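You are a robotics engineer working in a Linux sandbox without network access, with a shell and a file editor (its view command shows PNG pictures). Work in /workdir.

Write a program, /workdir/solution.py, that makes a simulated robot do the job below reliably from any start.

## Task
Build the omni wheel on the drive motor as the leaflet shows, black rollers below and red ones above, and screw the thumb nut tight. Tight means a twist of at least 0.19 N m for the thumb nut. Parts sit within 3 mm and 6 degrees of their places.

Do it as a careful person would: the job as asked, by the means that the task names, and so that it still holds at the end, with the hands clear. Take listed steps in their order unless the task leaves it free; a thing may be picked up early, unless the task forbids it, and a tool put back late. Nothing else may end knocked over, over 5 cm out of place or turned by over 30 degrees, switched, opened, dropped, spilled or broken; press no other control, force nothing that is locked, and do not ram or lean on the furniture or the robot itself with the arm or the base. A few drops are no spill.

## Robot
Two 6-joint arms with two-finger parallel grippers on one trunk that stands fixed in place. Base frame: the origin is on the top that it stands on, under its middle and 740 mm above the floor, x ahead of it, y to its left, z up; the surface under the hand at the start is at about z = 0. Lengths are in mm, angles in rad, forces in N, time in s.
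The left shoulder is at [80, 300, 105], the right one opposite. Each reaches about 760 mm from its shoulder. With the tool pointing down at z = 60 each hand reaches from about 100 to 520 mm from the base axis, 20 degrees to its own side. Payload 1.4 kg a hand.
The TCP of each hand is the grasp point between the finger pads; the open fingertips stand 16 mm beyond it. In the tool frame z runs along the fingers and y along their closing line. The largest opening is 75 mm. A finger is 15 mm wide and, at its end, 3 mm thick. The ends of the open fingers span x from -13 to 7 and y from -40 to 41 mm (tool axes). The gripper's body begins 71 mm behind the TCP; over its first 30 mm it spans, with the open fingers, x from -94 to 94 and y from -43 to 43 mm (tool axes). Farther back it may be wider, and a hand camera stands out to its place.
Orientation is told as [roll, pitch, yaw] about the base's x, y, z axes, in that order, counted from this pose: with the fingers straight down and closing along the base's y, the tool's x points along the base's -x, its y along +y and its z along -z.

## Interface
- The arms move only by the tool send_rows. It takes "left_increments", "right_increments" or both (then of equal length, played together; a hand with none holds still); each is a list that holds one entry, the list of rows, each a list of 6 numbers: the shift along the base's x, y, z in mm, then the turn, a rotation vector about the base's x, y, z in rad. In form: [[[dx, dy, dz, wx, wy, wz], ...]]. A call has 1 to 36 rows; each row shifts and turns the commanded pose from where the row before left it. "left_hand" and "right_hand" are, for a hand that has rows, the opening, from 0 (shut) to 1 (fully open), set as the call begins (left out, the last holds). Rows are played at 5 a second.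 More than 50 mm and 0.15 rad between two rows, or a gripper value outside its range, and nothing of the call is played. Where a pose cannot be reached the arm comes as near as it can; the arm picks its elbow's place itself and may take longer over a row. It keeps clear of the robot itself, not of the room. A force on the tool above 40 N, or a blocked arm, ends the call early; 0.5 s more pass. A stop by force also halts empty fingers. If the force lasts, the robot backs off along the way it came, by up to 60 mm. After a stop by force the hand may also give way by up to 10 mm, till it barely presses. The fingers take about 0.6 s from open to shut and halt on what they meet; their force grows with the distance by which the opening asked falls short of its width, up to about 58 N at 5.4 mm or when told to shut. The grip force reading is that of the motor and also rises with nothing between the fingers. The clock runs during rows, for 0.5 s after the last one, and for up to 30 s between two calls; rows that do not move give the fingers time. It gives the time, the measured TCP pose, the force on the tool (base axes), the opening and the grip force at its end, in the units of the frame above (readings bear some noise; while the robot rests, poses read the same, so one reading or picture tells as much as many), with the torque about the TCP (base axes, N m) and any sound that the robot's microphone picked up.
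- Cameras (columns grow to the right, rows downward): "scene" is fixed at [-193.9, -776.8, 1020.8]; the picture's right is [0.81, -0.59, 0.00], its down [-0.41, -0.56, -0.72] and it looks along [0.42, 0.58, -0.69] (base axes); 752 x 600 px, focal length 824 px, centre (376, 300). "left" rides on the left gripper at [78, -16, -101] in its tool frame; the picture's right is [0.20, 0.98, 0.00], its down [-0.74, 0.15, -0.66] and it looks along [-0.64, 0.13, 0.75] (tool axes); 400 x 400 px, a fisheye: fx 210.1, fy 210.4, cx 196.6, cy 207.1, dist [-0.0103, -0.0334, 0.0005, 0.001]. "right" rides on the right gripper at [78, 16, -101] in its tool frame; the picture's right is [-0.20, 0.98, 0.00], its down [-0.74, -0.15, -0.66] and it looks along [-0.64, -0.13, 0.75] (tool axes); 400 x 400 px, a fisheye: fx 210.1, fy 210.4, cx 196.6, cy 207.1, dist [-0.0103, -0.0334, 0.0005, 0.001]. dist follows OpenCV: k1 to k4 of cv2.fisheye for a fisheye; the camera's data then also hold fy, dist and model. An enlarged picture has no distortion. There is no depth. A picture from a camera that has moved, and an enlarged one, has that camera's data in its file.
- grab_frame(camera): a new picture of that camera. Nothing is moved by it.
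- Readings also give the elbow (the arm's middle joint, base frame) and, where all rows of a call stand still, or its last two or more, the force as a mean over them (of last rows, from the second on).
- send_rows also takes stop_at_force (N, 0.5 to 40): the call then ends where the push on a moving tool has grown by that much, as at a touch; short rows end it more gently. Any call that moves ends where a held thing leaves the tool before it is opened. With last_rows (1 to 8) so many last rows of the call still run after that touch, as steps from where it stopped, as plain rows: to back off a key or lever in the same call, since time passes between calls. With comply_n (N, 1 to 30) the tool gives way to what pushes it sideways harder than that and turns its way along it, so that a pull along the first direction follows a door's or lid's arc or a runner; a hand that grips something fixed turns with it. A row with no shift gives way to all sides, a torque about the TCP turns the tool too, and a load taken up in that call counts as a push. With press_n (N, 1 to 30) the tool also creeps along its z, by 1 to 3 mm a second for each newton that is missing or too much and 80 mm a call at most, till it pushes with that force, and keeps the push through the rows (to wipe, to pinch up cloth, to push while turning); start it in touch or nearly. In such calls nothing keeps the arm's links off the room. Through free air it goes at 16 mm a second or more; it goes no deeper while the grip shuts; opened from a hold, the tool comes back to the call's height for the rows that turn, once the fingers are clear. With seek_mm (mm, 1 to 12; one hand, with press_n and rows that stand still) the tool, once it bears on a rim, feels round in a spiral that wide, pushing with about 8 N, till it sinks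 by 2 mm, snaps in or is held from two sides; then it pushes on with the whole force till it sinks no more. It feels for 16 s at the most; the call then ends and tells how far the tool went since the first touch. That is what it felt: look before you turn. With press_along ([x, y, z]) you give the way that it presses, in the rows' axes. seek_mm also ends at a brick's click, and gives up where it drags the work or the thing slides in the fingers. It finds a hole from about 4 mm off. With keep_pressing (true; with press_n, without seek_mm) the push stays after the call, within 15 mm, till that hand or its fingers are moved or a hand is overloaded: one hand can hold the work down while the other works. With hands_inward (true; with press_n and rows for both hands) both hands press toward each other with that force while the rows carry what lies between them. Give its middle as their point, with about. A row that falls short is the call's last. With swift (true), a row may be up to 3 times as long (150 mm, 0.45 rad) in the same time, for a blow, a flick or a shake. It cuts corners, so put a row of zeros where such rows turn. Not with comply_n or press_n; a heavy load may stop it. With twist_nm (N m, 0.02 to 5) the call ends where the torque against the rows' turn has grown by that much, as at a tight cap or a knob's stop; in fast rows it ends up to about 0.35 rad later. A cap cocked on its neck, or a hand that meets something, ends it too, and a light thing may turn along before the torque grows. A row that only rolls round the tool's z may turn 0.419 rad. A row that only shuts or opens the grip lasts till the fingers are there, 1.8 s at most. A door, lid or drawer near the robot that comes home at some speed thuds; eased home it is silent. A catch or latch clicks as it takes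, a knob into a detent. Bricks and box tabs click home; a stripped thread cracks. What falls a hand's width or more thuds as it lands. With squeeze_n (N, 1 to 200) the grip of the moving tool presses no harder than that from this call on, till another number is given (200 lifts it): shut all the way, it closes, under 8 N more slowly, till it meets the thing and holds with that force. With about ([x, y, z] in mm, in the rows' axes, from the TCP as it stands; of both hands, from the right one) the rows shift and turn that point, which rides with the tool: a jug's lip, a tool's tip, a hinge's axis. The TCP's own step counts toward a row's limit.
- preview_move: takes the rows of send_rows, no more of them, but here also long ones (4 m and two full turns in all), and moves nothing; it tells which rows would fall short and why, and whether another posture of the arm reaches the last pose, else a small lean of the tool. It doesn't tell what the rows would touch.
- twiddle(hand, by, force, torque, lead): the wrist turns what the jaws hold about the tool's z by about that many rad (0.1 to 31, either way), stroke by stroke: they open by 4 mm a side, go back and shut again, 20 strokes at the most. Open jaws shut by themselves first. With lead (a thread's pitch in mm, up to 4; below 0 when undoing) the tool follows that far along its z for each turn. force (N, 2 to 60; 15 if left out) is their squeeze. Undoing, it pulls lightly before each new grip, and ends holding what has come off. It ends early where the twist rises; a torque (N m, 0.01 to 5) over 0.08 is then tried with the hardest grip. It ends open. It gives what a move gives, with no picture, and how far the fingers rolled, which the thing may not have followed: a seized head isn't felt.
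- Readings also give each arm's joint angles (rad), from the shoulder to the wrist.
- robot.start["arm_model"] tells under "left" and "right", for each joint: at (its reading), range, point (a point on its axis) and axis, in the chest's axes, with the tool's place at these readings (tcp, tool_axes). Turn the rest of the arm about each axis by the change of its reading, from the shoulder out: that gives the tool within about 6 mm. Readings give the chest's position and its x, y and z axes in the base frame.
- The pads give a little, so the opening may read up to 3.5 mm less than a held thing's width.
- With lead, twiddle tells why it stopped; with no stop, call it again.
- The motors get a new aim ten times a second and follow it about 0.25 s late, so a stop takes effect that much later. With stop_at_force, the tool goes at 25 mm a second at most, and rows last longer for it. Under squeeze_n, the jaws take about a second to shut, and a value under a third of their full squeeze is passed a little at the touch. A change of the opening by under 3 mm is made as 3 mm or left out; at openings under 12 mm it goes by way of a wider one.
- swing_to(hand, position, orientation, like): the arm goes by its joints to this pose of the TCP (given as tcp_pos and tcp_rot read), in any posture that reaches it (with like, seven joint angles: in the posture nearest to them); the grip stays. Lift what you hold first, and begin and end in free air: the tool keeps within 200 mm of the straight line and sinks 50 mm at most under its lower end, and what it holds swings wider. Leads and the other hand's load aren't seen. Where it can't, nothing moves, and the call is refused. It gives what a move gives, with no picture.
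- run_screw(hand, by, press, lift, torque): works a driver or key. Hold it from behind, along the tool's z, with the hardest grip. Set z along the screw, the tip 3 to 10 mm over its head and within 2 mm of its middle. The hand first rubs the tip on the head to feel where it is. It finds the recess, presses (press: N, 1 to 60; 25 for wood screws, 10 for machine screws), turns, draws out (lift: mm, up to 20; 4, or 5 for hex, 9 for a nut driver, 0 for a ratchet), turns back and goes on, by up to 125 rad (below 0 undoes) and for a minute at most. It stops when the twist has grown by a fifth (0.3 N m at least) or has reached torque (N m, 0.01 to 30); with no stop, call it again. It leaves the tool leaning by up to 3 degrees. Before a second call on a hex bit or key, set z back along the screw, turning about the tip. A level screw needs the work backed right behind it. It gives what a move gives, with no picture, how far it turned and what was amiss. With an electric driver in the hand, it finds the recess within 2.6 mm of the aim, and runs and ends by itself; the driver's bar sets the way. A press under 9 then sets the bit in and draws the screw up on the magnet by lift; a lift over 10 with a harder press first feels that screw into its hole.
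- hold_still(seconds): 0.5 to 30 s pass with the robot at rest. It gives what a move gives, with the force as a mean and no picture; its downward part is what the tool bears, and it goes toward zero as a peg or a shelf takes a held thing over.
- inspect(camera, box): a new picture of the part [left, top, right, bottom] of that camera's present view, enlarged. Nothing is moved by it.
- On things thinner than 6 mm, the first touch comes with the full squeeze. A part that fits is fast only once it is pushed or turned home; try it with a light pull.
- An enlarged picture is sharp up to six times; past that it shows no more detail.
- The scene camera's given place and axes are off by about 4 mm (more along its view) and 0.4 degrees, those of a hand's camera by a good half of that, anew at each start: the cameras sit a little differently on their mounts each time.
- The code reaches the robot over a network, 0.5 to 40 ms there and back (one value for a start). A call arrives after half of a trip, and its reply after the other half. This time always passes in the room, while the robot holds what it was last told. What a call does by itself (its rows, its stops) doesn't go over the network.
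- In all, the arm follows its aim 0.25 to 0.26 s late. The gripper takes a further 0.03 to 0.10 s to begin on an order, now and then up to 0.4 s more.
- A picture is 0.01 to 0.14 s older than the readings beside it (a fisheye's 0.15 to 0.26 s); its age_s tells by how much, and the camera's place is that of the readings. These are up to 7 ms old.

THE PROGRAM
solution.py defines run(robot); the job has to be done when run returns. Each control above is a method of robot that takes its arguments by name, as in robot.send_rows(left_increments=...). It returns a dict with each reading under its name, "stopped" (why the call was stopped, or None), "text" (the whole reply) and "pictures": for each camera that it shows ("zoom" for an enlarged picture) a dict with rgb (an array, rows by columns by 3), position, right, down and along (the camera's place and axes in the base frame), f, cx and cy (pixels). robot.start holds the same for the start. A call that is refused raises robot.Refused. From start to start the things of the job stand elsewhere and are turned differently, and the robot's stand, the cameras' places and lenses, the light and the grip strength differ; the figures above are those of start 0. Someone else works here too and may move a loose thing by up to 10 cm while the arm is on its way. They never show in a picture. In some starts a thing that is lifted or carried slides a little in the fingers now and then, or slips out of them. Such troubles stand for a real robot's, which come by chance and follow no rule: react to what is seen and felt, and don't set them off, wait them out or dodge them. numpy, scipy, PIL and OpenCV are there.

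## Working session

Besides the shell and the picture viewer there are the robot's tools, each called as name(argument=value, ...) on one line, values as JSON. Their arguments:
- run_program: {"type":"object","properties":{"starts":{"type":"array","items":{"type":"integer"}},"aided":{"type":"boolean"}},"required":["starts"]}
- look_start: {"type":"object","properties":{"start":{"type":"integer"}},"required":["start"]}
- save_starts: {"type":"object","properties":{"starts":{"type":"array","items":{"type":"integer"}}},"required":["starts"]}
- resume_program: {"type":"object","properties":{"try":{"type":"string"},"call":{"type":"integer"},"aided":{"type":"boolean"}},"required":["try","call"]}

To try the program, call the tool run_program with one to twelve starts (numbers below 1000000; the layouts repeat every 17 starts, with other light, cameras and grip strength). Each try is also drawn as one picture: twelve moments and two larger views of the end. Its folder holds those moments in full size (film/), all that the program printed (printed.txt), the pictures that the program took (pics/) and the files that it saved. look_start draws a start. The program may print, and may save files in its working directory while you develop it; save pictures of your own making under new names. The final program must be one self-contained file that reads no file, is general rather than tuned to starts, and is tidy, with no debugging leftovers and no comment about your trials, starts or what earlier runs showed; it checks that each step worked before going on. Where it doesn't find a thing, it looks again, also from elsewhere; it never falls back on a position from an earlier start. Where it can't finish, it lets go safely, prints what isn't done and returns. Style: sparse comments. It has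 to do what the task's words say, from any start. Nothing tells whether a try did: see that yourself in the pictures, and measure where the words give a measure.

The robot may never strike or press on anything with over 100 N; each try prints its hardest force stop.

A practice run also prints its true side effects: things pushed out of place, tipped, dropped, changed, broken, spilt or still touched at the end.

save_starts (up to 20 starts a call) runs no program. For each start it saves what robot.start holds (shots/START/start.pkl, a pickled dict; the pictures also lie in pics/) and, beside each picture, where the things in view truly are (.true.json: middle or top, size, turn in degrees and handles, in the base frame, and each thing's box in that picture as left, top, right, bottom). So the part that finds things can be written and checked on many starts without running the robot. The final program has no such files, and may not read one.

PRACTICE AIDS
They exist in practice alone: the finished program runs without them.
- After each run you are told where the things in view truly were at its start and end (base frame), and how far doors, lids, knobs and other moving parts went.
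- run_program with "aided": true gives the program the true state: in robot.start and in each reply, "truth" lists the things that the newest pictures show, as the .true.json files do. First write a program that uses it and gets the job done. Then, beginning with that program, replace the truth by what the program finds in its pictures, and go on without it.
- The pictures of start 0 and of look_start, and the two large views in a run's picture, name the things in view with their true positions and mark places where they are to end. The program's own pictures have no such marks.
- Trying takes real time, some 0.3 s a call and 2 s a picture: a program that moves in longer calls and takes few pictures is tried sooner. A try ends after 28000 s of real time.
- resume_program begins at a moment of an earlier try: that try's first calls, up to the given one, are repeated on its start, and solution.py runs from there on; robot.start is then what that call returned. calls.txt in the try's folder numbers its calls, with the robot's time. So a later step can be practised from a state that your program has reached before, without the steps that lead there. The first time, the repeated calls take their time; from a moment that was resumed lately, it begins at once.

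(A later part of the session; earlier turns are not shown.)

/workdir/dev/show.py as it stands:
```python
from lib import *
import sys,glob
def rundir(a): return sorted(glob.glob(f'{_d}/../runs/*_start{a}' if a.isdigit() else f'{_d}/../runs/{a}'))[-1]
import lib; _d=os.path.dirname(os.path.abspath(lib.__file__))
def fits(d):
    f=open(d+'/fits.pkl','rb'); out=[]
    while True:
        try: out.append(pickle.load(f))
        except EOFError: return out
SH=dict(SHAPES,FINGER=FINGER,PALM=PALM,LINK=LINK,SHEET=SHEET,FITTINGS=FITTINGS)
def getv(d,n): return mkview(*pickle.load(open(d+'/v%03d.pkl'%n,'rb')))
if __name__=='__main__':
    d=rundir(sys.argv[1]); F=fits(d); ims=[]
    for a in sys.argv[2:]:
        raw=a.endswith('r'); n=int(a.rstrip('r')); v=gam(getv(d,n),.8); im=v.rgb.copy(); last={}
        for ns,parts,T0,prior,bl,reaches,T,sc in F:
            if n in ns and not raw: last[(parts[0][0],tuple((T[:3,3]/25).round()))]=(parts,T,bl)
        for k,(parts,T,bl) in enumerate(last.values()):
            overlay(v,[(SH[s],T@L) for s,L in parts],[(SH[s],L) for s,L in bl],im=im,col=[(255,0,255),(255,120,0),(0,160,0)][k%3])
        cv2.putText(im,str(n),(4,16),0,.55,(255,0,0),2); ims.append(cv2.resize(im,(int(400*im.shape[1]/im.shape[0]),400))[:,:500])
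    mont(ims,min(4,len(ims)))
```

run_program(starts=[112,105,113,114,115,116,117,118,122,123,129,134])

```text
start 112: the program ran to its end; ended at 1655 s after 1344 calls; force stops 0; side effects: none; picture: runs/024_start112/film.png
truly, at the start (base frame, mm): drive motor middle [481.0, 47.0, 72.0], turned 103.0 degrees; white star plate middle [413.0, -182.0, 6.0], turned -49.0 degrees; blue star plate middle [694.0, 124.0, 14.0], turned 43.0 degrees; yellow star plate middle [666.0, -149.0, 18.0], turned -172.0 degrees; black roller middle [231.0, -28.0, 22.0], turned -166.0 degrees; black roller middle [155.0, -99.0, 22.0], turned -166.0 degrees; black roller middle [255.0, -125.0, 22.0], turned -166.0 degrees; black roller middle [180.0, -196.0, 22.0], turned -166.0 degrees; red roller middle [143.0, -50.0, 22.0], turned -166.0 degrees; red roller middle [243.0, -77.0, 22.0], turned -166.0 degrees; red roller middle [167.0, -147.0, 22.0], turned -166.0 degrees; red roller middle [267.0, -174.0, 22.0], turned -166.0 degrees; thumb nut middle [536.0, -201.0, 8.0], turned -72.0 degrees; wheel leaflet middle [439.0, -389.0, 133.0], turned 179.0 degrees; roller rack middle [205.0, -112.0, 13.0], turned -166.0 degrees; round block middle [666.0, -149.0, 7.0], turned -172.0 degrees
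truly, at the end (base frame, mm): drive motor middle [481.0, 47.0, 72.0], turned 103.0 degrees; white star plate middle [481.0, 47.0, 86.0], turned 15.0 degrees; blue star plate middle [481.0, 47.0, 106.0], turned 15.0 degrees; yellow star plate middle [480.0, 48.0, 128.0], turned -166.0 degrees; black roller middle [469.0, 92.0, 89.0], turned 14.0 degrees; black roller middle [436.0, 36.0, 89.0], turned -75.0 degrees; red roller middle [503.0, 87.0, 117.0], turned -30.0 degrees; red roller middle [521.0, 25.0, 117.0], turned -120.0 degrees; red roller middle [458.0, 7.0, 117.0], turned -30.0 degrees; red roller middle [442.0, 71.0, 117.0], turned 60.0 degrees; thumb nut middle [536.0, -201.0, 8.0], turned -72.0 degrees; wheel leaflet middle [439.0, -389.0, 133.0], turned 179.0 degrees; roller rack middle [205.0, -111.0, 13.0], turned -166.0 degrees
Setback: the blue does not get over its seat
Setback: the yellow is not gripped
Setback: the yellow is not where it was
Setback: the yellow is not where it was
Setback: the yellow is not where it was
Setback: the yellow is not where it was
Setback: the yellow is not where it was
Setback: the yellow is not where it was
Setback: the yellow is not where it was
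Setback: the yellow is not where it was
Setback: the yellow is not where it was
Not done: the nut is not tight; parts not fitted: 1 yellow, 1 nut

start 105: the program ran to its end; ended at 998 s after 711 calls; force stops 0; side effects: none; picture: runs/024_start105/film.png
truly, at the start (base frame, mm): drive motor middle [304.0, -117.0, 72.0], turned 18.0 degrees; white star plate middle [299.0, 98.0, 15.0], turned 91.0 degrees; blue star plate middle [344.0, 333.0, 21.0], turned 33.0 degrees; yellow star plate middle [445.0, 77.0, 18.0], turned -97.0 degrees; black roller middle [173.0, -302.0, 22.0], turned -74.0 degrees; black roller middle [246.0, -374.0, 22.0], turned -74.0 degrees; black roller middle [269.0, -274.0, 22.0], turned -74.0 degrees; black roller middle [342.0, -346.0, 22.0], turned -74.0 degrees; red roller middle [198.0, -388.0, 22.0], turned -74.0 degrees; red roller middle [221.0, -288.0, 22.0], turned -74.0 degrees; red roller middle [294.0, -360.0, 22.0], turned -74.0 degrees; red roller middle [317.0, -260.0, 22.0], turned -74.0 degrees; thumb nut middle [550.0, -341.0, 8.0], turned -131.0 degrees; round block middle [402.0, 281.0, 7.0], turned -104.0 degrees; roller rack middle [258.0, -324.0, 13.0], turned -74.0 degrees; round block middle [330.0, 145.0, 7.0], turned -94.0 degrees
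truly, at the end (base frame, mm): drive motor middle [304.0, -117.0, 72.0], turned 18.0 degrees; white star plate middle [304.0, -116.0, 86.0], turned 18.0 degrees; blue star plate middle [303.0, -116.0, 106.0], turned -72.0 degrees; yellow star plate middle [303.0, -116.0, 124.0], turned -72.0 degrees; black roller middle [317.0, -161.0, 89.0], turned -162.0 degrees; black roller middle [289.0, -73.0, 89.0], turned 18.0 degrees; black roller middle [260.0, -131.0, 89.0], turned -72.0 degrees; black roller middle [347.0, -103.0, 89.0], turned 108.0 degrees; red roller middle [263.0, -95.0, 117.0], turned 63.0 degrees; red roller middle [283.0, -157.0, 117.0], turned -27.0 degrees; red roller middle [324.0, -75.0, 117.0], turned -27.0 degrees; red roller middle [344.0, -137.0, 117.0], turned -117.0 degrees; thumb nut middle [304.0, -117.0, 135.0], turned -24.0 degrees; roller rack middle [259.0, -324.0, 13.0], turned -74.0 degrees; round block middle [402.0, 281.0, 7.0], turned -104.0 degrees; round block middle [328.0, 146.0, 7.0], turned -97.0 degrees
Setback: the white lies elsewhere
Setback: the black lies too near the arm for this hold
The wheel is built and the nut is tight.

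start 113: the program ran to its end; ended at 1290 s after 1019 calls; force stops 0; side effects: none; picture: runs/024_start113/film.png
truly, at the start (base frame, mm): drive motor middle [332.0, -3.0, 72.0], turned 67.0 degrees; white star plate middle [224.0, 261.0, 17.0], turned 50.0 degrees; blue star plate middle [263.0, 486.0, 14.0], turned -42.0 degrees; yellow star plate middle [421.0, 244.0, 18.0], turned -122.0 degrees; black roller middle [201.0, -155.0, 22.0], turned -88.0 degrees; black roller middle [254.0, -243.0, 22.0], turned -88.0 degrees; black roller middle [301.0, -151.0, 22.0], turned -88.0 degrees; black roller middle [353.0, -240.0, 22.0], turned -88.0 degrees; red roller middle [204.0, -245.0, 22.0], turned -88.0 degrees; red roller middle [251.0, -153.0, 22.0], turned -88.0 degrees; red roller middle [304.0, -241.0, 22.0], turned -88.0 degrees; red roller middle [351.0, -150.0, 22.0], turned -88.0 degrees; thumb nut middle [479.0, 117.0, 8.0], turned 110.0 degrees; round block middle [421.0, 244.0, 7.0], turned -122.0 degrees; round block middle [267.0, 244.0, 7.0], turned -106.0 degrees; round block middle [274.0, 392.0, 7.0], turned -79.0 degrees
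truly, at the end (base frame, mm): drive motor middle [332.0, -3.0, 72.0], turned 67.0 degrees; white star plate middle [332.0, -3.0, 86.0], turned -23.0 degrees; blue star plate middle [332.0, -3.0, 106.0], turned 157.0 degrees; yellow star plate middle [332.0, -3.0, 124.0], turned 157.0 degrees; black roller middle [313.0, -45.0, 89.0], turned 157.0 degrees; black roller middle [289.0, 14.0, 89.0], turned 67.0 degrees; black roller middle [374.0, -21.0, 89.0], turned -113.0 degrees; black roller middle [349.0, 40.0, 89.0], turned -23.0 degrees; red roller middle [375.0, 14.0, 117.0], turned -68.0 degrees; red roller middle [315.0, 40.0, 117.0], turned -158.0 degrees; red roller middle [349.0, -45.0, 117.0], turned 22.0 degrees; red roller middle [290.0, -20.0, 117.0], turned -68.0 degrees; thumb nut middle [332.0, -3.0, 135.0], turned -159.0 degrees; round block middle [274.0, 392.0, 7.0], turned -79.0 degrees; round block middle [268.0, 243.0, 7.0], turned -106.0 degrees; roller rack middle [279.0, -197.0, 13.0], turned -89.0 degrees
Setback: the hand does not get to the black
Setback: the hand does not get to the black
Setback: the nut does not get over its seat
The wheel is built and the nut is tight.

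start 114: the program ran to its end; ended at 1195 s after 847 calls; force stops 0; side effects: none; picture: runs/024_start114/film.png
truly, at the start (base frame, mm): drive motor middle [346.0, -3.0, 72.0], turned 58.0 degrees; white star plate middle [330.0, 167.0, 19.0], turned -92.0 degrees; blue star plate middle [306.0, 385.0, 24.0], turned -6.0 degrees; yellow star plate middle [470.0, 249.0, 18.0], turned -97.0 degrees; black roller middle [316.0, -188.0, 22.0], turned -107.0 degrees; black roller middle [337.0, -289.0, 22.0], turned -107.0 degrees; black roller middle [411.0, -217.0, 22.0], turned -107.0 degrees; black roller middle [433.0, -318.0, 22.0], turned -107.0 degrees; red roller middle [290.0, -274.0, 22.0], turned -107.0 degrees; red roller middle [364.0, -203.0, 22.0], turned -107.0 degrees; red roller middle [385.0, -303.0, 22.0], turned -107.0 degrees; red roller middle [459.0, -232.0, 22.0], turned -107.0 degrees; thumb nut middle [497.0, 109.0, 8.0], turned 38.0 degrees; roller rack middle [375.0, -253.0, 13.0], turned -107.0 degrees; round block middle [470.0, 249.0, 7.0], turned -97.0 degrees; round block middle [341.0, 198.0, 7.0], turned -82.0 degrees
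truly, at the end (base frame, mm): drive motor middle [346.0, -3.0, 72.0], turned 58.0 degrees; white star plate middle [346.0, -3.0, 86.0], turned -32.0 degrees; blue star plate middle [346.0, -3.0, 106.0], turned -122.0 degrees; yellow star plate middle [347.0, -3.0, 124.0], turned 148.0 degrees; black roller middle [371.0, 36.0, 89.0], turned 148.0 degrees; black roller middle [385.0, -28.0, 89.0], turned -122.0 degrees; black roller middle [307.0, 21.0, 89.0], turned -122.0 degrees; black roller middle [322.0, -42.0, 89.0], turned -32.0 degrees; red roller middle [336.0, 41.0, 117.0], turned -168.0 degrees; red roller middle [357.0, -47.0, 117.0], turned -167.0 degrees; red roller middle [391.0, 7.0, 117.0], turned 103.0 degrees; red roller middle [302.0, -13.0, 117.0], turned -77.0 degrees; thumb nut middle [346.0, -3.0, 135.0], turned 83.0 degrees; round block middle [259.0, 367.0, 7.0], turned -124.0 degrees; roller rack middle [375.0, -253.0, 13.0], turned -107.0 degrees; round block middle [341.0, 198.0, 7.0], turned -82.0 degrees
Setback: the red lies elsewhere
Setback: the red lies elsewhere
Setback: the red lies elsewhere
Setback: the red lies elsewhere
Setback: the red lies elsewhere
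The wheel is built and the nut is tight.

start 115: the program ran to its end; ended at 979 s after 705 calls; force stops 0; side effects: none; picture: runs/024_start115/film.png
truly, at the start (base frame, mm): drive motor middle [273.0, -50.0, 72.0], turned 90.0 degrees; white star plate middle [189.0, 310.0, 6.0], turned -174.0 degrees; blue star plate middle [455.0, 383.0, 23.0], turned -82.0 degrees; yellow star plate middle [368.0, 198.0, 18.0], turned -91.0 degrees; black roller middle [259.0, -200.0, 22.0], turned -111.0 degrees; black roller middle [274.0, -302.0, 22.0], turned -111.0 degrees; black roller middle [352.0, -236.0, 22.0], turned -111.0 degrees; black roller middle [367.0, -337.0, 22.0], turned -111.0 degrees; red roller middle [227.0, -284.0, 22.0], turned -111.0 degrees; red roller middle [306.0, -218.0, 22.0], turned -111.0 degrees; red roller middle [320.0, -320.0, 22.0], turned -111.0 degrees; red roller middle [399.0, -253.0, 22.0], turned -111.0 degrees; thumb nut middle [411.0, -108.0, 8.0], turned -144.0 degrees; round block middle [410.0, 343.0, 7.0], turned -79.0 degrees; round block middle [368.0, 198.0, 7.0], turned -91.0 degrees; roller rack middle [313.0, -269.0, 13.0], turned -111.0 degrees
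truly, at the end (base frame, mm): drive motor middle [273.0, -50.0, 72.0], turned 90.0 degrees; white star plate middle [273.0, -50.0, 86.0], turned 179.0 degrees; blue star plate middle [273.0, -50.0, 106.0], turned 179.0 degrees; yellow star plate middle [273.0, -50.0, 124.0], turned 179.0 degrees; black roller middle [319.0, -51.0, 89.0], turned -91.0 degrees; black roller middle [227.0, -49.0, 89.0], turned 89.0 degrees; black roller middle [271.0, -96.0, 89.0], turned 179.0 degrees; black roller middle [273.0, -4.0, 89.0], turned -1.0 degrees; red roller middle [239.0, -82.0, 117.0], turned -46.0 degrees; red roller middle [241.0, -17.0, 117.0], turned -136.0 degrees; red roller middle [305.0, -18.0, 117.0], turned -46.0 degrees; red roller middle [304.0, -84.0, 117.0], turned -136.0 degrees; thumb nut middle [273.0, -50.0, 135.0], turned -47.0 degrees; roller rack middle [317.0, -270.0, 13.0], turned -111.0 degrees; round block middle [410.0, 342.0, 7.0], turned -79.0 degrees; round block middle [260.0, 190.0, 7.0], turned -90.0 degrees
Setback: the motor lies elsewhere
The wheel is built and the nut is tight.

start 116: the program ran to its end; ended at 1015 s after 735 calls; force stops 0; side effects: none; picture: runs/024_start116/film.png
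truly, at the start (base frame, mm): drive motor middle [289.0, -93.0, 72.0], turned 15.0 degrees; white star plate middle [166.0, 99.0, 6.0], turned -153.0 degrees; blue star plate middle [227.0, 303.0, 22.0], turned 7.0 degrees; yellow star plate middle [503.0, 133.0, 18.0], turned -88.0 degrees; black roller middle [348.0, -232.0, 22.0], turned -94.0 degrees; black roller middle [391.0, -325.0, 22.0], turned -94.0 degrees; black roller middle [448.0, -239.0, 22.0], turned -94.0 degrees; black roller middle [491.0, -332.0, 22.0], turned -94.0 degrees; red roller middle [342.0, -322.0, 22.0], turned -94.0 degrees; red roller middle [398.0, -236.0, 22.0], turned -94.0 degrees; red roller middle [441.0, -329.0, 22.0], turned -94.0 degrees; red roller middle [498.0, -243.0, 22.0], turned -94.0 degrees; thumb nut middle [550.0, 32.0, 8.0], turned -90.0 degrees; roller rack middle [420.0, -282.0, 13.0], turned -94.0 degrees; round block middle [292.0, 297.0, 7.0], turned -70.0 degrees; round block middle [310.0, 140.0, 7.0], turned -90.0 degrees
truly, at the end (base frame, mm): drive motor middle [289.0, -93.0, 72.0], turned 15.0 degrees; white star plate middle [289.0, -93.0, 86.0], turned -76.0 degrees; blue star plate middle [289.0, -93.0, 106.0], turned 14.0 degrees; yellow star plate middle [289.0, -93.0, 124.0], turned -166.0 degrees; black roller middle [300.0, -137.0, 89.0], turned 14.0 degrees; black roller middle [334.0, -82.0, 89.0], turned 104.0 degrees; black roller middle [245.0, -104.0, 89.0], turned 104.0 degrees; black roller middle [277.0, -49.0, 89.0], turned 14.0 degrees; red roller middle [266.0, -132.0, 117.0], turned 149.0 degrees; red roller middle [249.0, -69.0, 117.0], turned -121.0 degrees; red roller middle [313.0, -53.0, 117.0], turned -30.0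 degrees; red roller middle [329.0, -116.0, 117.0], turned -120.0 degrees; thumb nut middle [289.0, -93.0, 135.0], turned -71.0 degrees; round block middle [292.0, 297.0, 7.0], turned -70.0 degrees; roller rack middle [419.0, -282.0, 13.0], turned -94.0 degrees; round block middle [310.0, 140.0, 7.0], turned -90.0 degrees
Setback: the blue lies too near the arm for this hold
The wheel is built and the nut is tight.

start 117: the program ran to its end; ended at 1252 s after 987 calls; force stops 0; side effects: none; picture: runs/024_start117/film.png
truly, at the start (base frame, mm): drive motor middle [456.0, -13.0, 72.0], turned 49.0 degrees; white star plate middle [143.0, 29.0, 6.0], turned -11.0 degrees; blue star plate middle [420.0, 429.0, 23.0], turned 174.0 degrees; yellow star plate middle [452.0, 205.0, 18.0], turned -81.0 degrees; black roller middle [392.0, -170.0, 22.0], turned -97.0 degrees; black roller middle [431.0, -266.0, 22.0], turned -97.0 degrees; black roller middle [492.0, -182.0, 22.0], turned -97.0 degrees; black roller middle [531.0, -278.0, 22.0], turned -97.0 degrees; red roller middle [382.0, -260.0, 22.0], turned -97.0 degrees; red roller middle [442.0, -176.0, 22.0], turned -97.0 degrees; red roller middle [481.0, -272.0, 22.0], turned -97.0 degrees; red roller middle [541.0, -188.0, 22.0], turned -97.0 degrees; thumb nut middle [278.0, 35.0, 8.0], turned -143.0 degrees; round block middle [310.0, 240.0, 7.0], turned -90.0 degrees; round block middle [452.0, 205.0, 7.0], turned -81.0 degrees; roller rack middle [462.0, -224.0, 13.0], turned -97.0 degrees
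truly, at the end (base frame, mm): drive motor middle [456.0, -13.0, 72.0], turned 49.0 degrees; white star plate middle [456.0, -13.0, 86.0], turned -131.0 degrees; blue star plate middle [456.0, -13.0, 106.0], turned 49.0 degrees; yellow star plate middle [456.0, -13.0, 124.0], turned 139.0 degrees; black roller middle [487.0, 22.0, 89.0], turned -42.0 degrees; black roller middle [490.0, -43.0, 89.0], turned 49.0 degrees; black roller middle [421.0, 17.0, 89.0], turned -131.0 degrees; black roller middle [426.0, -47.0, 89.0], turned 139.0 degrees; red roller middle [502.0, -11.0, 117.0], turned -86.0 degrees; red roller middle [460.0, -59.0, 117.0], turned -177.0 degrees; red roller middle [453.0, 32.0, 117.0], turned -176.0 degrees; red roller middle [410.0, -16.0, 117.0], turned -87.0 degrees; thumb nut middle [456.0, -13.0, 135.0], turned -54.0 degrees; round block middle [365.0, 427.0, 7.0], turned -98.0 degrees; round block middle [310.0, 240.0, 7.0], turned -90.0 degrees; round block middle [452.0, 205.0, 7.0], turned -81.0 degrees
Setback: the blue does not get over its seat
Setback: the motor lies elsewhere
The wheel is built and the nut is tight.

start 118: the program ran to its end; ended at 1090 s after 785 calls; force stops 0; side effects: none; picture: runs/024_start118/film.png
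truly, at the start (base frame, mm): drive motor middle [348.0, 52.0, 72.0], turned 153.0 degrees; white star plate middle [186.0, 137.0, 6.0], turned -90.0 degrees; blue star plate middle [205.0, 422.0, 23.0], turned -33.0 degrees; yellow star plate middle [442.0, 227.0, 18.0], turned -83.0 degrees; black roller middle [280.0, -142.0, 22.0], turned -77.0 degrees; black roller middle [349.0, -218.0, 22.0], turned -77.0 degrees; black roller middle [378.0, -120.0, 22.0], turned -77.0 degrees; black roller middle [446.0, -196.0, 22.0], turned -77.0 degrees; red roller middle [300.0, -229.0, 22.0], turned -77.0 degrees; red roller middle [329.0, -131.0, 22.0], turned -77.0 degrees; red roller middle [398.0, -207.0, 22.0], turned -77.0 degrees; red roller middle [426.0, -108.0, 22.0], turned -77.0 degrees; thumb nut middle [577.0, -188.0, 8.0], turned -140.0 degrees; round block middle [442.0, 227.0, 7.0], turned -83.0 degrees; round block middle [310.0, 240.0, 7.0], turned -90.0 degrees; roller rack middle [364.0, -169.0, 13.0], turned -77.0 degrees
truly, at the end (base frame, mm): drive motor middle [348.0, 52.0, 72.0], turned 153.0 degrees; white star plate middle [348.0, 52.0, 86.0], turned -118.0 degrees; blue star plate middle [348.0, 52.0, 106.0], turned 152.0 degrees; yellow star plate middle [348.0, 52.0, 124.0], turned -118.0 degrees; black roller middle [388.0, 31.0, 89.0], turned -118.0 degrees; black roller middle [369.0, 92.0, 89.0], turned -28.0 degrees; black roller middle [327.0, 12.0, 89.0], turned -28.0 degrees; black roller middle [307.0, 73.0, 89.0], turned 62.0 degrees; red roller middle [391.0, 65.0, 117.0], turned -73.0 degrees; red roller middle [361.0, 8.0, 117.0], turned -163.0 degrees; red roller middle [335.0, 96.0, 117.0], turned 17.0 degrees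; red roller middle [304.0, 38.0, 117.0], turned -73.0 degrees; thumb nut middle [348.0, 52.0, 135.0], turned -128.0 degrees; round block middle [250.0, 391.0, 7.0], turned -97.0 degrees; round block middle [310.0, 240.0, 7.0], turned -90.0 degrees; roller rack middle [364.0, -169.0, 13.0], turned -77.0 degrees
Setback: the white is out of sight
The wheel is built and the nut is tight.

start 122: the program ran to its end; ended at 938 s after 671 calls; force stops 0; side effects: none; picture: runs/024_start122/film.png
truly, at the start (base frame, mm): drive motor middle [304.0, -117.0, 72.0], turned 18.0 degrees; white star plate middle [299.0, 98.0, 15.0], turned 91.0 degrees; blue star plate middle [344.0, 333.0, 21.0], turned 33.0 degrees; yellow star plate middle [445.0, 77.0, 18.0], turned -97.0 degrees; black roller middle [173.0, -302.0, 22.0], turned -74.0 degrees; black roller middle [246.0, -374.0, 22.0], turned -74.0 degrees; black roller middle [269.0, -274.0, 22.0], turned -74.0 degrees; black roller middle [342.0, -346.0, 22.0], turned -74.0 degrees; red roller middle [198.0, -388.0, 22.0], turned -74.0 degrees; red roller middle [221.0, -288.0, 22.0], turned -74.0 degrees; red roller middle [294.0, -360.0, 22.0], turned -74.0 degrees; red roller middle [317.0, -260.0, 22.0], turned -74.0 degrees; thumb nut middle [550.0, -341.0, 8.0], turned -131.0 degrees; round block middle [402.0, 281.0, 7.0], turned -104.0 degrees; roller rack middle [258.0, -324.0, 13.0], turned -74.0 degrees; round block middle [330.0, 145.0, 7.0], turned -94.0 degrees
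truly, at the end (base frame, mm): drive motor middle [304.0, -117.0, 72.0], turned 18.0 degrees; white star plate middle [304.0, -117.0, 86.0], turned 18.0 degrees; blue star plate middle [303.0, -117.0, 106.0], turned -72.0 degrees; yellow star plate middle [304.0, -117.0, 124.0], turned -163.0 degrees; black roller middle [347.0, -103.0, 89.0], turned -72.0 degrees; black roller middle [260.0, -131.0, 89.0], turned 108.0 degrees; black roller middle [317.0, -160.0, 89.0], turned -162.0 degrees; black roller middle [290.0, -73.0, 89.0], turned 17.0 degrees; red roller middle [344.0, -138.0, 117.0], turned 63.0 degrees; red roller middle [282.0, -157.0, 117.0], turned -27.0 degrees; red roller middle [324.0, -76.0, 117.0], turned -27.0 degrees; red roller middle [262.0, -95.0, 117.0], turned -118.0 degrees; thumb nut middle [304.0, -117.0, 135.0], turned -21.0 degrees; roller rack middle [259.0, -324.0, 13.0], turned -74.0 degrees; round block middle [402.0, 281.0, 7.0], turned -104.0 degrees; round block middle [330.0, 146.0, 7.0], turned -94.0 degrees
Setback: the black lies too near the arm for this hold
The wheel is built and the nut is tight.

start 123: the program ran to its end; ended at 1148 s after 853 calls; force stops 0; side effects: none; picture: runs/024_start123/film.png
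truly, at the start (base frame, mm): drive motor middle [318.0, 1.0, 72.0], turned 115.0 degrees; white star plate middle [183.0, -111.0, 6.0], turned 69.0 degrees; blue star plate middle [-150.0, 103.0, 24.0], turned 131.0 degrees; yellow star plate middle [173.0, 175.0, 18.0], turned -59.0 degrees; black roller middle [332.0, -287.0, 22.0], turned -20.0 degrees; black roller middle [434.0, -270.0, 22.0], turned -20.0 degrees; black roller middle [366.0, -193.0, 22.0], turned -20.0 degrees; black roller middle [468.0, -176.0, 22.0], turned -20.0 degrees; red roller middle [417.0, -317.0, 22.0], turned -20.0 degrees; red roller middle [349.0, -240.0, 22.0], turned -20.0 degrees; red roller middle [451.0, -223.0, 22.0], turned -20.0 degrees; red roller middle [383.0, -146.0, 22.0], turned -20.0 degrees; thumb nut middle [471.0, -55.0, 8.0], turned 11.0 degrees; wheel leaflet middle [404.0, 284.0, 133.0], turned -44.0 degrees; roller rack middle [400.0, -231.0, 13.0], turned -20.0 degrees; round block middle [173.0, 175.0, 7.0], turned -59.0 degrees
truly, at the end (base frame, mm): drive motor middle [318.0, 1.0, 72.0], turned 115.0 degrees; white star plate middle [317.0, 1.0, 86.0], turned -65.0 degrees; blue star plate middle [318.0, 1.0, 106.0], turned -155.0 degrees; yellow star plate middle [317.0, 1.0, 124.0], turned -65.0 degrees; black roller middle [336.0, -41.0, 89.0], turned 26.0 degrees; black roller middle [359.0, 20.0, 89.0], turned 115.0 degrees; black roller middle [276.0, -19.0, 89.0], turned 115.0 degrees; black roller middle [298.0, 42.0, 89.0], turned 25.0 degrees; red roller middle [333.0, 44.0, 117.0], turned -20.0 degrees; red roller middle [361.0, -15.0, 117.0], turned 71.0 degrees; red roller middle [275.0, 17.0, 117.0], turned 70.0 degrees; red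 roller middle [301.0, -43.0, 117.0], turned -20.0 degrees; thumb nut middle [318.0, 1.0, 135.0], turned 96.0 degrees; wheel leaflet middle [404.0, 284.0, 133.0], turned -44.0 degrees; round block middle [188.0, 175.0, 7.0], turned -56.0 degrees; roller rack middle [400.0, -232.0, 13.0], turned -20.0 degrees
Setback: the black lies elsewhere
Setback: the blue lies elsewhere
Setback: the motor lies elsewhere
The wheel is built and the nut is tight.

start 129: the program ran to its end; ended at 1316 s after 989 calls; force stops 0; side effects: none; picture: runs/024_start129/film.png
truly, at the start (base frame, mm): drive motor middle [481.0, 47.0, 72.0], turned 103.0 degrees; white star plate middle [413.0, -182.0, 6.0], turned -49.0 degrees; blue star plate middle [694.0, 124.0, 14.0], turned 43.0 degrees; yellow star plate middle [666.0, -149.0, 18.0], turned -172.0 degrees; black roller middle [231.0, -28.0, 22.0], turned -166.0 degrees; black roller middle [155.0, -99.0, 22.0], turned -166.0 degrees; black roller middle [255.0, -125.0, 22.0], turned -166.0 degrees; black roller middle [180.0, -196.0, 22.0], turned -166.0 degrees; red roller middle [143.0, -50.0, 22.0], turned -166.0 degrees; red roller middle [243.0, -77.0, 22.0], turned -166.0 degrees; red roller middle [167.0, -147.0, 22.0], turned -166.0 degrees; red roller middle [267.0, -174.0, 22.0], turned -166.0 degrees; thumb nut middle [536.0, -201.0, 8.0], turned -72.0 degrees; wheel leaflet middle [439.0, -389.0, 133.0], turned 179.0 degrees; roller rack middle [205.0, -112.0, 13.0], turned -166.0 degrees; round block middle [666.0, -149.0, 7.0], turned -172.0 degrees
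truly, at the end (base frame, mm): drive motor middle [481.0, 47.0, 72.0], turned 103.0 degrees; white star plate middle [481.0, 47.0, 86.0], turned 11.0 degrees; blue star plate middle [481.0, 47.0, 106.0], turned 11.0 degrees; yellow star plate middle [481.0, 47.0, 124.0], turned -169.0 degrees; black roller middle [472.0, 92.0, 89.0], turned 11.0 degrees; black roller middle [489.0, 2.0, 89.0], turned -169.0 degrees; black roller middle [526.0, 56.0, 89.0], turned 101.0 degrees; black roller middle [436.0, 39.0, 89.0], turned -79.0 degrees; red roller middle [507.0, 85.0, 117.0], turned -34.0 degrees; red roller middle [519.0, 22.0, 117.0], turned -123.0 degrees; red roller middle [455.0, 9.0, 117.0], turned -35.0 degrees; red roller middle [443.0, 74.0, 117.0], turned 56.0 degrees; thumb nut middle [481.0, 47.0, 135.0], turned 8.0 degrees; wheel leaflet middle [439.0, -389.0, 133.0], turned 179.0 degrees; roller rack middle [205.0, -112.0, 13.0], turned -166.0 degrees
Setback: stopped in row 5 (right hand): the held thing left the tool; the commanded pose is now the measured one
Setback: the blue does not get over its seat
The wheel is built and the nut is tight.

start 134: the program ran to its end; ended at 1264 s after 982 calls; force stops 0; side effects: none; picture: runs/024_start134/film.png
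truly, at the start (base frame, mm): drive motor middle [456.0, -13.0, 72.0], turned 49.0 degrees; white star plate middle [143.0, 29.0, 6.0], turned -11.0 degrees; blue star plate middle [420.0, 429.0, 23.0], turned 174.0 degrees; yellow star plate middle [452.0, 205.0, 18.0], turned -81.0 degrees; black roller middle [392.0, -170.0, 22.0], turned -97.0 degrees; black roller middle [431.0, -266.0, 22.0], turned -97.0 degrees; black roller middle [492.0, -182.0, 22.0], turned -97.0 degrees; black roller middle [531.0, -278.0, 22.0], turned -97.0 degrees; red roller middle [382.0, -260.0, 22.0], turned -97.0 degrees; red roller middle [442.0, -176.0, 22.0], turned -97.0 degrees; red roller middle [481.0, -272.0, 22.0], turned -97.0 degrees; red roller middle [541.0, -188.0, 22.0], turned -97.0 degrees; thumb nut middle [278.0, 35.0, 8.0], turned -143.0 degrees; round block middle [310.0, 240.0, 7.0], turned -90.0 degrees; round block middle [452.0, 205.0, 7.0], turned -81.0 degrees; roller rack middle [462.0, -224.0, 13.0], turned -97.0 degrees
truly, at the end (base frame, mm): drive motor middle [456.0, -13.0, 72.0], turned 49.0 degrees; white star plate middle [456.0, -13.0, 86.0], turned -42.0 degrees; blue star plate middle [456.0, -13.0, 106.0], turned 138.0 degrees; yellow star plate middle [456.0, -13.0, 124.0], turned 137.0 degrees; black roller middle [487.0, 21.0, 89.0], turned -42.0 degrees; black roller middle [491.0, -44.0, 89.0], turned 48.0 degrees; black roller middle [422.0, 17.0, 89.0], turned -132.0 degrees; black roller middle [425.0, -47.0, 89.0], turned 138.0 degrees; red roller middle [502.0, -12.0, 117.0], turned -87.0 degrees; red roller middle [458.0, -59.0, 117.0], turned -178.0 degrees; red roller middle [455.0, 32.0, 117.0], turned -177.0 degrees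; red roller middle [410.0, -15.0, 117.0], turned -87.0 degrees; thumb nut middle [456.0, -13.0, 135.0], turned -54.0 degrees; round block middle [365.0, 427.0, 7.0], turned -98.0 degrees; round block middle [310.0, 240.0, 7.0], turned -90.0 degrees; round block middle [454.0, 204.0, 7.0], turned -81.0 degrees
Setback: the black lies elsewhere
Setback: the motor lies elsewhere
Setback: the motor lies elsewhere
The wheel is built and the nut is tight.
```

```bash
cd /workdir/runs; n=$(grep -n "^ADD yellow" 024_start112/log.txt | head -1 | cut -d: -f1); tail -n +$n 024_start112/log.txt | grep -v "^  mv\|^search\|^seat" | cut -c1-170 | head -150
```

```text
ADD yellow call 572 t 669.80 cpu 118.14
PLAN yellow 13.25 right pitch 50.00 [-5.4 -5.4 16.3] [  0.   0. 120.]
  fit [344] yellow s 0.83 n 458 d [-0.1 -0.1  0.1 -0.1  0.  -0. ]
  fit [344] yellow s 0.84 n 460 d [ 0.  0. -0.  0. -0.  0.]
spot yellow 0.84 460 [ 3.8  0.9  4.9 -0.8 -2.4  1.8]
  fit [345] yellow s 0.83 n 499 d [-0.8 -0.7  0.5 -0.1  0.2 -0. ]
pick 20 [ -0.5   2.2 -29.5  -1.5  -0.8   1.9]
  fit [346] yellow s 0.78 n 456 d [-0.9  1.3  0.5  0.1 -0.   0.1]
pick 0 [ -0.4   4.  -13.1   0.3  -0.7   0.1]
  fit [347] yellow s 0.74 n 384 d [-0.4  0.2 -0.  -0.2  0.1  0.1]
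pick 0 [-3.4  1.   1.2 -0.5  0.3  0.4]
  fit [348] yellow s 0.73 n 387 d [ 0.1 -0.3  0.   0.  -0.   0.1]
pick 0 [-2.   0.4  1.6 -0.9 -0.3  0.9]
  fit [349] yellow s 0.73 n 387 d [-0.3 -0.1  0.1  0.   0.  -0.2]
pick 0 [-2.2  0.5  1.5 -1.  -0.5  0.9]
  fit [350] yellow s 0.73 n 385 d [-0.1 -1.2 -0.3 -0.   0.  -0.1]
pick 0 [-2.3  0.3  1.3 -1.2 -0.6  1. ]
  fit [351] yellow s 0.74 n 394 d [-1.1  0.5  0.   0.   0.1 -0.6]
gap 32.80 57.20
  fit [352] yellow s 0.72 n 393 d [ 0.4 -0.4  0.1 -0.1  0.  -0.5]
held [ 0.1 -0.2  0.2  1.6  1.3 -0.1] 32.80
  fit [353] motor s 0.67 n 292 d [-0.3 -0.4  0.5  0.   0.  -0. ]
  fit [353] motor s 0.67 n 291 d [ 0.  -0.   0.   0.  -0.   0.1]
spot motor 0.67 291 [ 2.6  5.7  5.7  0.7 -1.7  1.3]
  fit [354, 355] yellow s 0.74 n 620 d [ 0.3 -0.1  0.2  0.1 -0.4  0.8]
  fit [354, 355] motor s 0.63 n 548 d [-0.2 -0.7  0.1 -0.5  0.6 -0. ]
  fit [354, 355] blue s 0.76 n 590 d [ 0.   0.2 -0.2 -0.1 -0.4 -0.3]
line 13 above 27.58 miss [-1.2  3.4] turn [-0.2 -0.9 -0.7]
  fit [356, 357] yellow s 0.72 n 746 d [ 0.3  0.1  0.1 -0.   0.1 -0.5]
  fit [356, 357] motor s 0.63 n 507 d [-0.4  0.5 -0.5 -0.1  0.3  0.3]
  fit [356, 357] blue s 0.75 n 595 d [ 0.1  0.3 -0.2  0.1 -0.2 -0.1]
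line 13 above 14.14 miss [0.7 0.7] turn [ 0.2 -0.4  0.9]
line 10 above 31.14 miss [-0.2  0.1] turn [ 1.3 -1.9  0.9]
  fit [358, 359] yellow s 0.74 n 758 d [-0.2 -0.1 -0.3  0.1 -0.1 -0.1]
  fit [358, 359] motor s 0.56 n 435 d [ 0.3 -1.1  0.2  0.1 -0.   0.5]
  fit [358, 359] blue s 0.70 n 551 d [ 0.   0.1 -0.1  0.  -0.1 -0.7]
line 10 above 11.70 miss [0.7 0.6] turn [ 0.6  0.1 -0.2]
  fit [360, 361] yellow s 0.74 n 741 d [-0.4 -0.2  0.5 -0.   0.1  0.1]
  fit [360, 361] motor s 0.51 n 379 d [-0.4  0.2  0.  -0.2 -0.   0.6]
  fit [360, 361] blue s 0.70 n 448 d [ 0.2 -0.1 -0.2 -0.2 -0.  -0.7]
plate left 7.40 [-1.2 -0.5  7.4 -0.  -0.3  0.4] read 148.10 [-3.1, -1.0, -0.5]
  fit [362, 363] yellow s 0.76 n 677 d [-0.4 -0.2 -0.1 -0.2  0.1  0.2]
  fit [362, 363] motor s 0.57 n 381 d [ 0.  -0.5 -0.3  1.   0.5  1.1]
  fit [362, 363] blue s 0.73 n 418 d [ 0.1  0.3 -0.4  0.   0.2 -0.1]
plate left 5.42 [ 1.6  0.4  5.4 -1.4 -0.8 -0.5] read 145.60 [-4.1, -3.1, 3.2]
  fit [364, 365] yellow s 0.74 n 734 d [-0.1 -0.3  0.1 -0.4  0.2  0. ]
  fit [364, 365] motor s 0.56 n 377 d [-1.1  0.7  0.1 -0.1 -0.   0.3]
  fit [364, 365] blue s 0.71 n 424 d [ 0.3  0.1 -0.3 -0.2 -0.1 -0.4]
plate left 5.72 [ 2.   0.4  5.7 -1.4 -0.4 -0.2] read 145.60 [-5.7, -4.0, 2.2]
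  fit [366, 367] yellow s 0.73 n 718 d [ 0.1 -0.1 -0.  -0.5  0.1  0. ]
  fit [366, 367] motor s 0.51 n 388 d [-0.  -0.1 -0.1 -0.1  0.2  0.3]
  fit [366, 367] blue s 0.69 n 450 d [ 0.2 -0.1 -0.1 -0.3 -0.4 -0.9]
plate left 6.30 [ 2.9  0.6  6.3 -1.3  0.1  0.6] read 146.00 [-5.7, -4.1, 2.6]
  fit [368, 369] yellow s 0.73 n 712 d [ 0.3  0.3 -0.1 -0.2  0.1  0.2]
  fit [368, 369] motor s 0.51 n 380 d [-0.3  0.6 -0.2 -0.1  0.4  0.2]
  fit [368, 369] blue s 0.66 n 463 d [ 0.1 -0.1 -0.1 -0.1 -0.3 -1.1]
plate left 7.03 [ 3.3  1.7  7.  -1.1  0.2  2.1] read 146.60 [-4.8, -3.5, 3.2]
  fit [370, 371] yellow s 0.77 n 636 d [-0.1 -0.3  0.  -1.3  0.5  0.4]
  fit [370, 371] motor s 0.49 n 383 d [ 0.4 -0.3  0.2  0.2  0.1  0.9]
  fit [370, 371] blue s 0.65 n 468 d [ 0.1 -0.2 -0.1 -0.1 -0.1 -0.9]
plate left 6.50 [ 3.1  2.4  6.5 -2.3  1.3  2.8] read 146.10 [-6.8, -5.1, 2.3]
  fit [372, 373] yellow s 0.80 n 540 d [-0.2 -0.5  0.1 -0.6  0.2  0.1]
  fit [372, 373] motor s 0.49 n 394 d [-0.6  0.7 -0.1  0.1  0.1  0.8]
  fit [372, 373] blue s 0.64 n 490 d [ 0.1 -0.2 -0.1 -0.2 -0.1 -0.6]
plate left 6.43 [ 2.9  2.4  6.4 -2.8  1.9  2.9] read 145.80 [-7.9, -5.9, 1.8]
  fit [374, 375] motor s 0.49 n 374 d [ 1.  -1.1  1.7  0.4  0.3  0.4]
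  fit [374, 375] yellow s 0.26 n 854 d [ 1.  -1.3  2.8 -1.1  0.9 -0.5]
  fit [375] yellow s 0.82 n 420 d [ 0.  -0.  -0.   0.  -0.  -0.1]
  fit [375] yellow s 0.82 n 418 d [-0. -0.  0. -0. -0. -0.]
LIES yellow [ 2.4 -3.1  5.2  4.1  4.7  2.1] 0.82 z 125.24 yaw 106.06
  fit [376, 377] motor s 0.50 n 377 d [ 0.1  0.1 -0.1  0.1  0.1  0.5]
  fit [376, 377] yellow s 0.28 n 855 d [ 1.4 -0.1  3.2 -2.2  1.1  0.2]
  fit [377] yellow s 0.82 n 419 d [ 0.  -0.  -0.  -0.  -0.  -0.1]
  fit [377] yellow s 0.82 n 418 d [ 0.  0. -0. -0. -0. -0.]
LIES yellow [ 2.3 -3.   5.3  4.1  4.9  1.6] 0.82 z 125.31 yaw 106.53
pick 12 [ 0.2  0.8 -9.8 -2.1  1.4 -0.3]
  fit [378] yellow s 0.79 n 408 d [-0.9  0.8 -0.5 -0.1  0.1  0.1]
pick 0 [ -1.1   3.9 -16.8  -0.2   0.6   0. ]
  fit [379] yellow s 0.76 n 366 d [-0.1  0.4  0.2  0.1 -0.1  0.4]
pick 0 [-0.7  0.8 -5.1 -0.2  0.2  0.8]
  fit [380] yellow s 0.78 n 346 d [ 0.1 -0.2  0.1  0.  -0.   0. ]
gap 0.00 43.70
SETBACK the yellow is not gripped
  fit [382] yellow s 0.06 n 285 d [ 0.9 -0.4  0.1  1.9  0.9  0.3]
  fit [382] yellow s 0.06 n 285 d [ 0.9 -0.1 -0.6 -0.4  0.3  0.4]
  fit [383] yellow s 0.00 n 0 d [0. 0. 0. 0. 0. 0.]
  fit [383] yellow s 0.00 n 0 d [0. 0. 0. 0. 0. 0.]
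  fit [384] yellow s 0.00 n 49 d [0. 0. 0. 0. 0. 0.]
  fit [384] yellow s 0.00 n 49 d [0. 0. 0. 0. 0. 0.]
  fit [385] nut s 0.83 n 154 d [-0.5  0.3  0.4  0.1  0.  -0.9]
  fit [385] nut s 0.82 n 154 d [ 0.2 -0.1 -0.2  0.1  0.1  1.3]
doubts {'white': 0.0, 'black': 0.0, 'blue': 0.0, 'red': 0.0, 'yellow': 1.58, 'nut': -0.24, 'motor': 0.0}
  fit [387] yellow s 0.15 n 420 d [-7.9  3.2  4.   2.  -0.4  0.4]
  fit [387] yellow s 0.15 n 418 d [-5.6  3.1  3.3  1.  -0.7 -0.3]
  fit [388] yellow s 0.17 n 431 d [ 1.5 -1.4 -0.7 -0.7 -0.6  0.8]
  fit [388] yellow s 0.17 n 426 d [-2.5  1.6  1.1 -0.3  0.1 -0.4]
  fit [389] yellow s 0.19 n 280 d [11.7 -4.2 -4.7 -0.3 -0.2 -2. ]
  fit [389] yellow s 0.18 n 285 d [ 8.6 -1.5 -3.7 -1.4 -0.3 -4.9]
doubts {'white': 0.0, 'black': 0.0, 'blue': 0.0, 'red': 0.0, 'yellow': 1.58, 'nut': -0.24, 'motor': 0.0}
  fit [391] yellow s 0.18 n 359 d [-1.6  0.3  0.8 -0.3 -0.4  1.3]
  fit [391] yellow s 0.18 n 356 d [-2.5  0.8  1.1  0.3 -0.   0.9]
  fit [392] yellow s 0.14 n 361 d [-10.9   7.    4.8   1.    1.2  -0.1]
  fit [392] yellow s 0.15 n 358 d [-9.3  5.4  4.2  0.5  0.8 -1.2]
  fit [393] yellow s 0.14 n 292 d [ 4.3 -3.4 -1.5 -1.4  0.6  0.1]
  fit [393] yellow s 0.15 n 293 d [ 1.7 -2.9 -1.4 -0.1  0.3 -2.4]
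doubts {'white': 0.0, 'black': 0.0, 'blue': 0.0, 'red': 0.0, 'yellow': 1.58, 'nut': -0.24, 'motor': 0.0}
  fit [395] yellow s 0.22 n 261 d [-6.5 -5.2  3.6  1.9  3.9  5.3]
  fit [395] yellow s 0.21 n 268 d [-3.7 -5.5  2.8  0.4  1.4  2.4]
  fit [396] yellow s 0.17 n 333 d [-7.8 -4.5  3.3  2.5  0.2  8.5]
  fit [396] yellow s 0.16 n 319 d [-5.5 -4.2  2.4 -0.3  0.9 -0.5]
  fit [397] yellow s 0.48 n 25 d [ 6.   0.9 -4.1  3.  -1.   3.6]
  fit [397] yellow s 0.40 n 21 d [ 6.4  0.6 -4.8  0.7 -2.4  4.1]
doubts {'white': 0.0, 'black': 0.0, 'blue': 0.0, 'red': 0.0, 'yellow': 1.58, 'nut': -0.24, 'motor': 0.0}
  fit [399] yellow s 0.00 n 0 d [0. 0. 0. 0. 0. 0.]
  fit [399] yellow s 0.00 n 0 d [0. 0. 0. 0. 0. 0.]
  fit [400] yellow s 0.00 n 0 d [0. 0. 0. 0. 0. 0.]
  fit [400] yellow s 0.00 n 0 d [0. 0. 0. 0. 0. 0.]
  fit [401] yellow s 0.00 n 0 d [0. 0. 0. 0. 0. 0.]
  fit [401] yellow s 0.00 n 0 d [0. 0. 0. 0. 0. 0.]
doubts {'white': 0.0, 'black': 0.0, 'blue': 0.0, 'red': 0.0, 'yellow': 1.58, 'nut': -0.24, 'motor': 0.0}
  fit [403] yellow s 0.17 n 417 d [-11.4   5.7   5.1   1.2   0.2  -0.1]
  fit [403] yellow s 0.17 n 413 d [-10.1   5.5   3.6  -0.8   0.4  -0.6]
  fit [404] yellow s 0.11 n 450 d [ 5.2 -2.9 -2.1  0.9  0.3  0.6]
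  fit [404] yellow s 0.11 n 454 d [ 4.6 -2.4 -1.9 -0.  -0.1 -0.4]
  fit [405] yellow s 0.21 n 208 d [ 8.4 -2.5 -3.3  0.6  0.1  1.6]
  fit [405] yellow s 0.21 n 209 d [ 8.6 -2.1 -3.3  0.7  0.2  1.6]
doubts {'white': 0.0, 'black': 0.0, 'blue': 0.0, 'red': 0.0, 'yellow': 1.58, 'nut': -0.24, 'motor': 0.0}
doubts {'white': 0.0, 'black': 0.0, 'blue': 0.0, 'red': 0.0, 'yellow': 1.58, 'nut': -0.24, 'motor': 0.0}
doubts {'white': 0.0, 'black': 0.0, 'blue': 0.0, 'red': 0.0, 'yellow': 1.58, 'nut': -0.24, 'motor': 0.0}
  fit [409] yellow s 0.36 n 161 d [-7.5 -8.   3.9 -1.1 -0.3 -4. ]
  fit [409] yellow s 0.36 n 155 d [-4.6 -6.9  2.2 -0.   0.1 -3.2]
  fit [410] yellow s 0.23 n 308 d [-6.6 -9.1  3.6 -2.7 -0.7 -6.3]
  fit [410] yellow s 0.21 n 311 d [-8.5 -7.   4.3 -1.8  0.6 -9. ]
  fit [411] yellow s 0.41 n 56 d [-5.5 -6.9  4.   0.9  1.9  2.8]
  fit [411] yellow s 0.41 n 59 d [-3.7 -7.1  3.1  1.1  1.8  4.2]
doubts {'white': 0.0, 'black': 0.0, 'blue': 0.0, 'red': 0.0, 'yellow': 1.58, 'nut': -0.24, 'motor': 0.0}
  fit [413] yellow s 0.32 n 539 d [ 3.6 -3.   4.4 -0.2 -0.7  0.2]
  fit [413] yellow s 0.32 n 542 d [ 0.9 -0.9  1.5 -0.5 -0.1  0.3]
  fit [414] yellow s 0.16 n 487 d [ 3.  -0.7  3.3 -0.3 -1.1 -0.1]
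  fit [414] yellow s 0.16 n 486 d [ 0.4 -0.2  0.5 -0.  -0.2 -0.1]
doubts {'white': 0.0, 'black': 0.0, 'blue': 0.0, 'red': 0.0, 'yellow': 0.26, 'nut': -0.24, 'motor': 0.0}
SURVEY 10s motor [486.2  50.3] 103.03 ('leaflet', array([ 450., -384.,    0.]), -179) ('nut', array([ 533., -196.,    0.]), 0) ('yellow', array([-286.,    4.,   13.]), 61
ADD yellow call 688 t 843.90 cpu 137.05
PLAN yellow 2.09 left pitch 30.00 [-4.1 -4.1 18.4] [  0.   0. 120.]
  fit [416] yellow s 0.11 n 499 d [-0.2  0.3  0.5 -0.6  0.4 -0.3]
  fit [416] yellow s 0.11 n 496 d [-0.1 -0.  -0.2 -0.1 -0.2  0.1]
  fit [416] yellow s 0.12 n 484 d [ 5.5  2.4  7.6 -0.4 -3.4 -0. ]
  fit [416] yellow s 0.13 n 486 d [ 4.5  1.9  4.3  2.7 -2.2  0.9]
  fit [416] yellow s 0.12 n 501 d [ 0.3  0.1  0.3 -0.2 -0.2  0.1]
  fit [416] yellow s 0.11 n 502 d [-0.  -0.  -0.2 -0.  -0.1  0.1]
```

```bash
cd /workdir/dev; python3 show.py 024_start112 358r 359r 360r 361r 362r 372r 374r 375r 378r 379 380 381r; grep -n "" ../runs/024_start112/log.txt | sed -n '/^[0-9]*:ADD yellow call 572/,/SETBACK/p' | grep "mv\|SHORT\|pick\|plate left\|line" | tail -22 | cut -c1-250
```

```text
1100:  mv right 22 0.00 None [597.6, 408.5, 1291.1, 531.3, 1251.1, -233.2] [-0.0, -1.3, 12.2, -10.9, -0.0, -0.0] [-0.0, 17.5, -3.3, 6.7, -7.7, -4.6] [0.0, 1.0, 4.0, 1.0, 0.0, 0.0] [7.0, 19.0, 18.0, 18.0, 15.0, 18.0]
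1107:line 13 above 27.58 miss [-1.2  3.4] turn [-0.2 -0.9 -0.7]
1108:  mv right 10 0.00 None [612.4, 444.7, 1306.2, 514.5, 1272.3, -228.2] [14.9, 18.7, 18.4, -23.5, 28.9, 9.6] [2.0, 0.0, -4.1, 7.8, 3.9, 5.5] [0.0, 1.0, 4.0, 1.0, 0.0, 0.0] [7.0, 19.0, 18.0, 18.0, 15.0, 18.0]
1112:line 13 above 14.14 miss [0.7 0.7] turn [ 0.2 -0.4  0.9]
1113:line 10 above 31.14 miss [-0.2  0.1] turn [ 1.3 -1.9  0.9]
1114:  mv right 10 0.00 None [611.7, 453.2, 1371.9, 448.1, 1263.0, -236.5] [-2.8, 8.5, 69.8, -74.2, -13.2, -13.9] [0.0, -0.5, -10.6, 15.7, 5.2, -8.8] [0.0, 1.0, 4.0, 1.0, 0.0, 0.0] [7.0, 19.0, 18.0, 18.0, 15.0, 18.0]
1118:line 10 above 11.70 miss [0.7 0.6] turn [ 0.6  0.1 -0.2]
1119:  mv right 7 0.01 None [611.7, 480.9, 1361.3, 463.8, 1268.2, -245.4] [0.0, 28.2, 0.0, 0.0, 0.0, 0.0] [0.6, -13.3, 1.9, -3.8, -0.1, 1.0] [0.0, 1.0, 4.0, 1.0, 0.0, 0.0] [7.0, 19.0, 18.0, 18.0, 15.0, 18.0]
1123:plate left 7.40 [-1.2 -0.5  7.4 -0.  -0.3  0.4] read 148.10 [-3.1, -1.0, -0.5]
1127:plate left 5.42 [ 1.6  0.4  5.4 -1.4 -0.8 -0.5] read 145.60 [-4.1, -3.1, 3.2]
1131:plate left 5.72 [ 2.   0.4  5.7 -1.4 -0.4 -0.2] read 145.60 [-5.7, -4.0, 2.2]
1135:plate left 6.30 [ 2.9  0.6  6.3 -1.3  0.1  0.6] read 146.00 [-5.7, -4.1, 2.6]
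1139:plate left 7.03 [ 3.3  1.7  7.  -1.1  0.2  2.1] read 146.60 [-4.8, -3.5, 3.2]
1143:plate left 6.50 [ 3.1  2.4  6.5 -2.3  1.3  2.8] read 146.10 [-6.8, -5.1, 2.3]
1147:plate left 6.43 [ 2.9  2.4  6.4 -2.8  1.9  2.9] read 145.80 [-7.9, -5.9, 1.8]
1148:  mv right 8 0.00 None [609.1, 513.0, 1215.2, 575.9, 1246.1, -247.8] [0.0, 3.2, -54.5, 51.3, 0.0, 0.0] [-1.3, -3.6, 0.6, 0.9, -0.5, -0.3] [0.0, 1.0, 4.0, 1.0, 0.0, 0.0] [7.0, 19.0, 18.0, 18.0, 15.0, 18.0]
1159:pick 12 [ 0.2  0.8 -9.8 -2.1  1.4 -0.3]
1160:  mv right 15.00 0.00 None [614.8, 547.1, 1171.0, 626.2, 1265.6, -250.8] [7.1, 37.7, -44.9, 49.4, 20.0, -2.7] [-5.3, -13.1, 7.1, -0.6, -3.2, -7.3] [0.0, 1.0, 4.0, 1.0, 0.0, 0.0] [7.0, 19.0, 18.0, 18.0, 15.0, 18.0]
1162:pick 0 [ -1.1   3.9 -16.8  -0.2   0.6   0. ]
1163:  mv right 15.00 0.00 None [616.8, 544.7, 1223.1, 578.9, 1265.5, -250.7] [7.4, 10.7, 45.0, -46.7, 3.1, 7.4] [-0.9, -4.8, -9.5, 6.5, 2.7, 5.9] [0.0, 1.0, 4.0, 1.0, 0.0, 0.0] [7.0, 19.0, 18.0, 18.0, 15.0, 18.0]
1165:pick 0 [-0.7  0.8 -5.1 -0.2  0.2  0.8]
1166:  mv right 30.00 0.00 None [616.0, 549.8, 1213.6, 585.0, 1263.1, -239.3] [0.0, 10.0, 0.0, -0.4, -5.1, 5.5] [-0.3, -6.5, 0.5, 0.3, 5.2, 2.6] [0.0, 1.0, 4.0, 1.0, 0.0, 0.0] [7.0, 19.0, 18.0, 18.0, 15.0, 18.0]
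```

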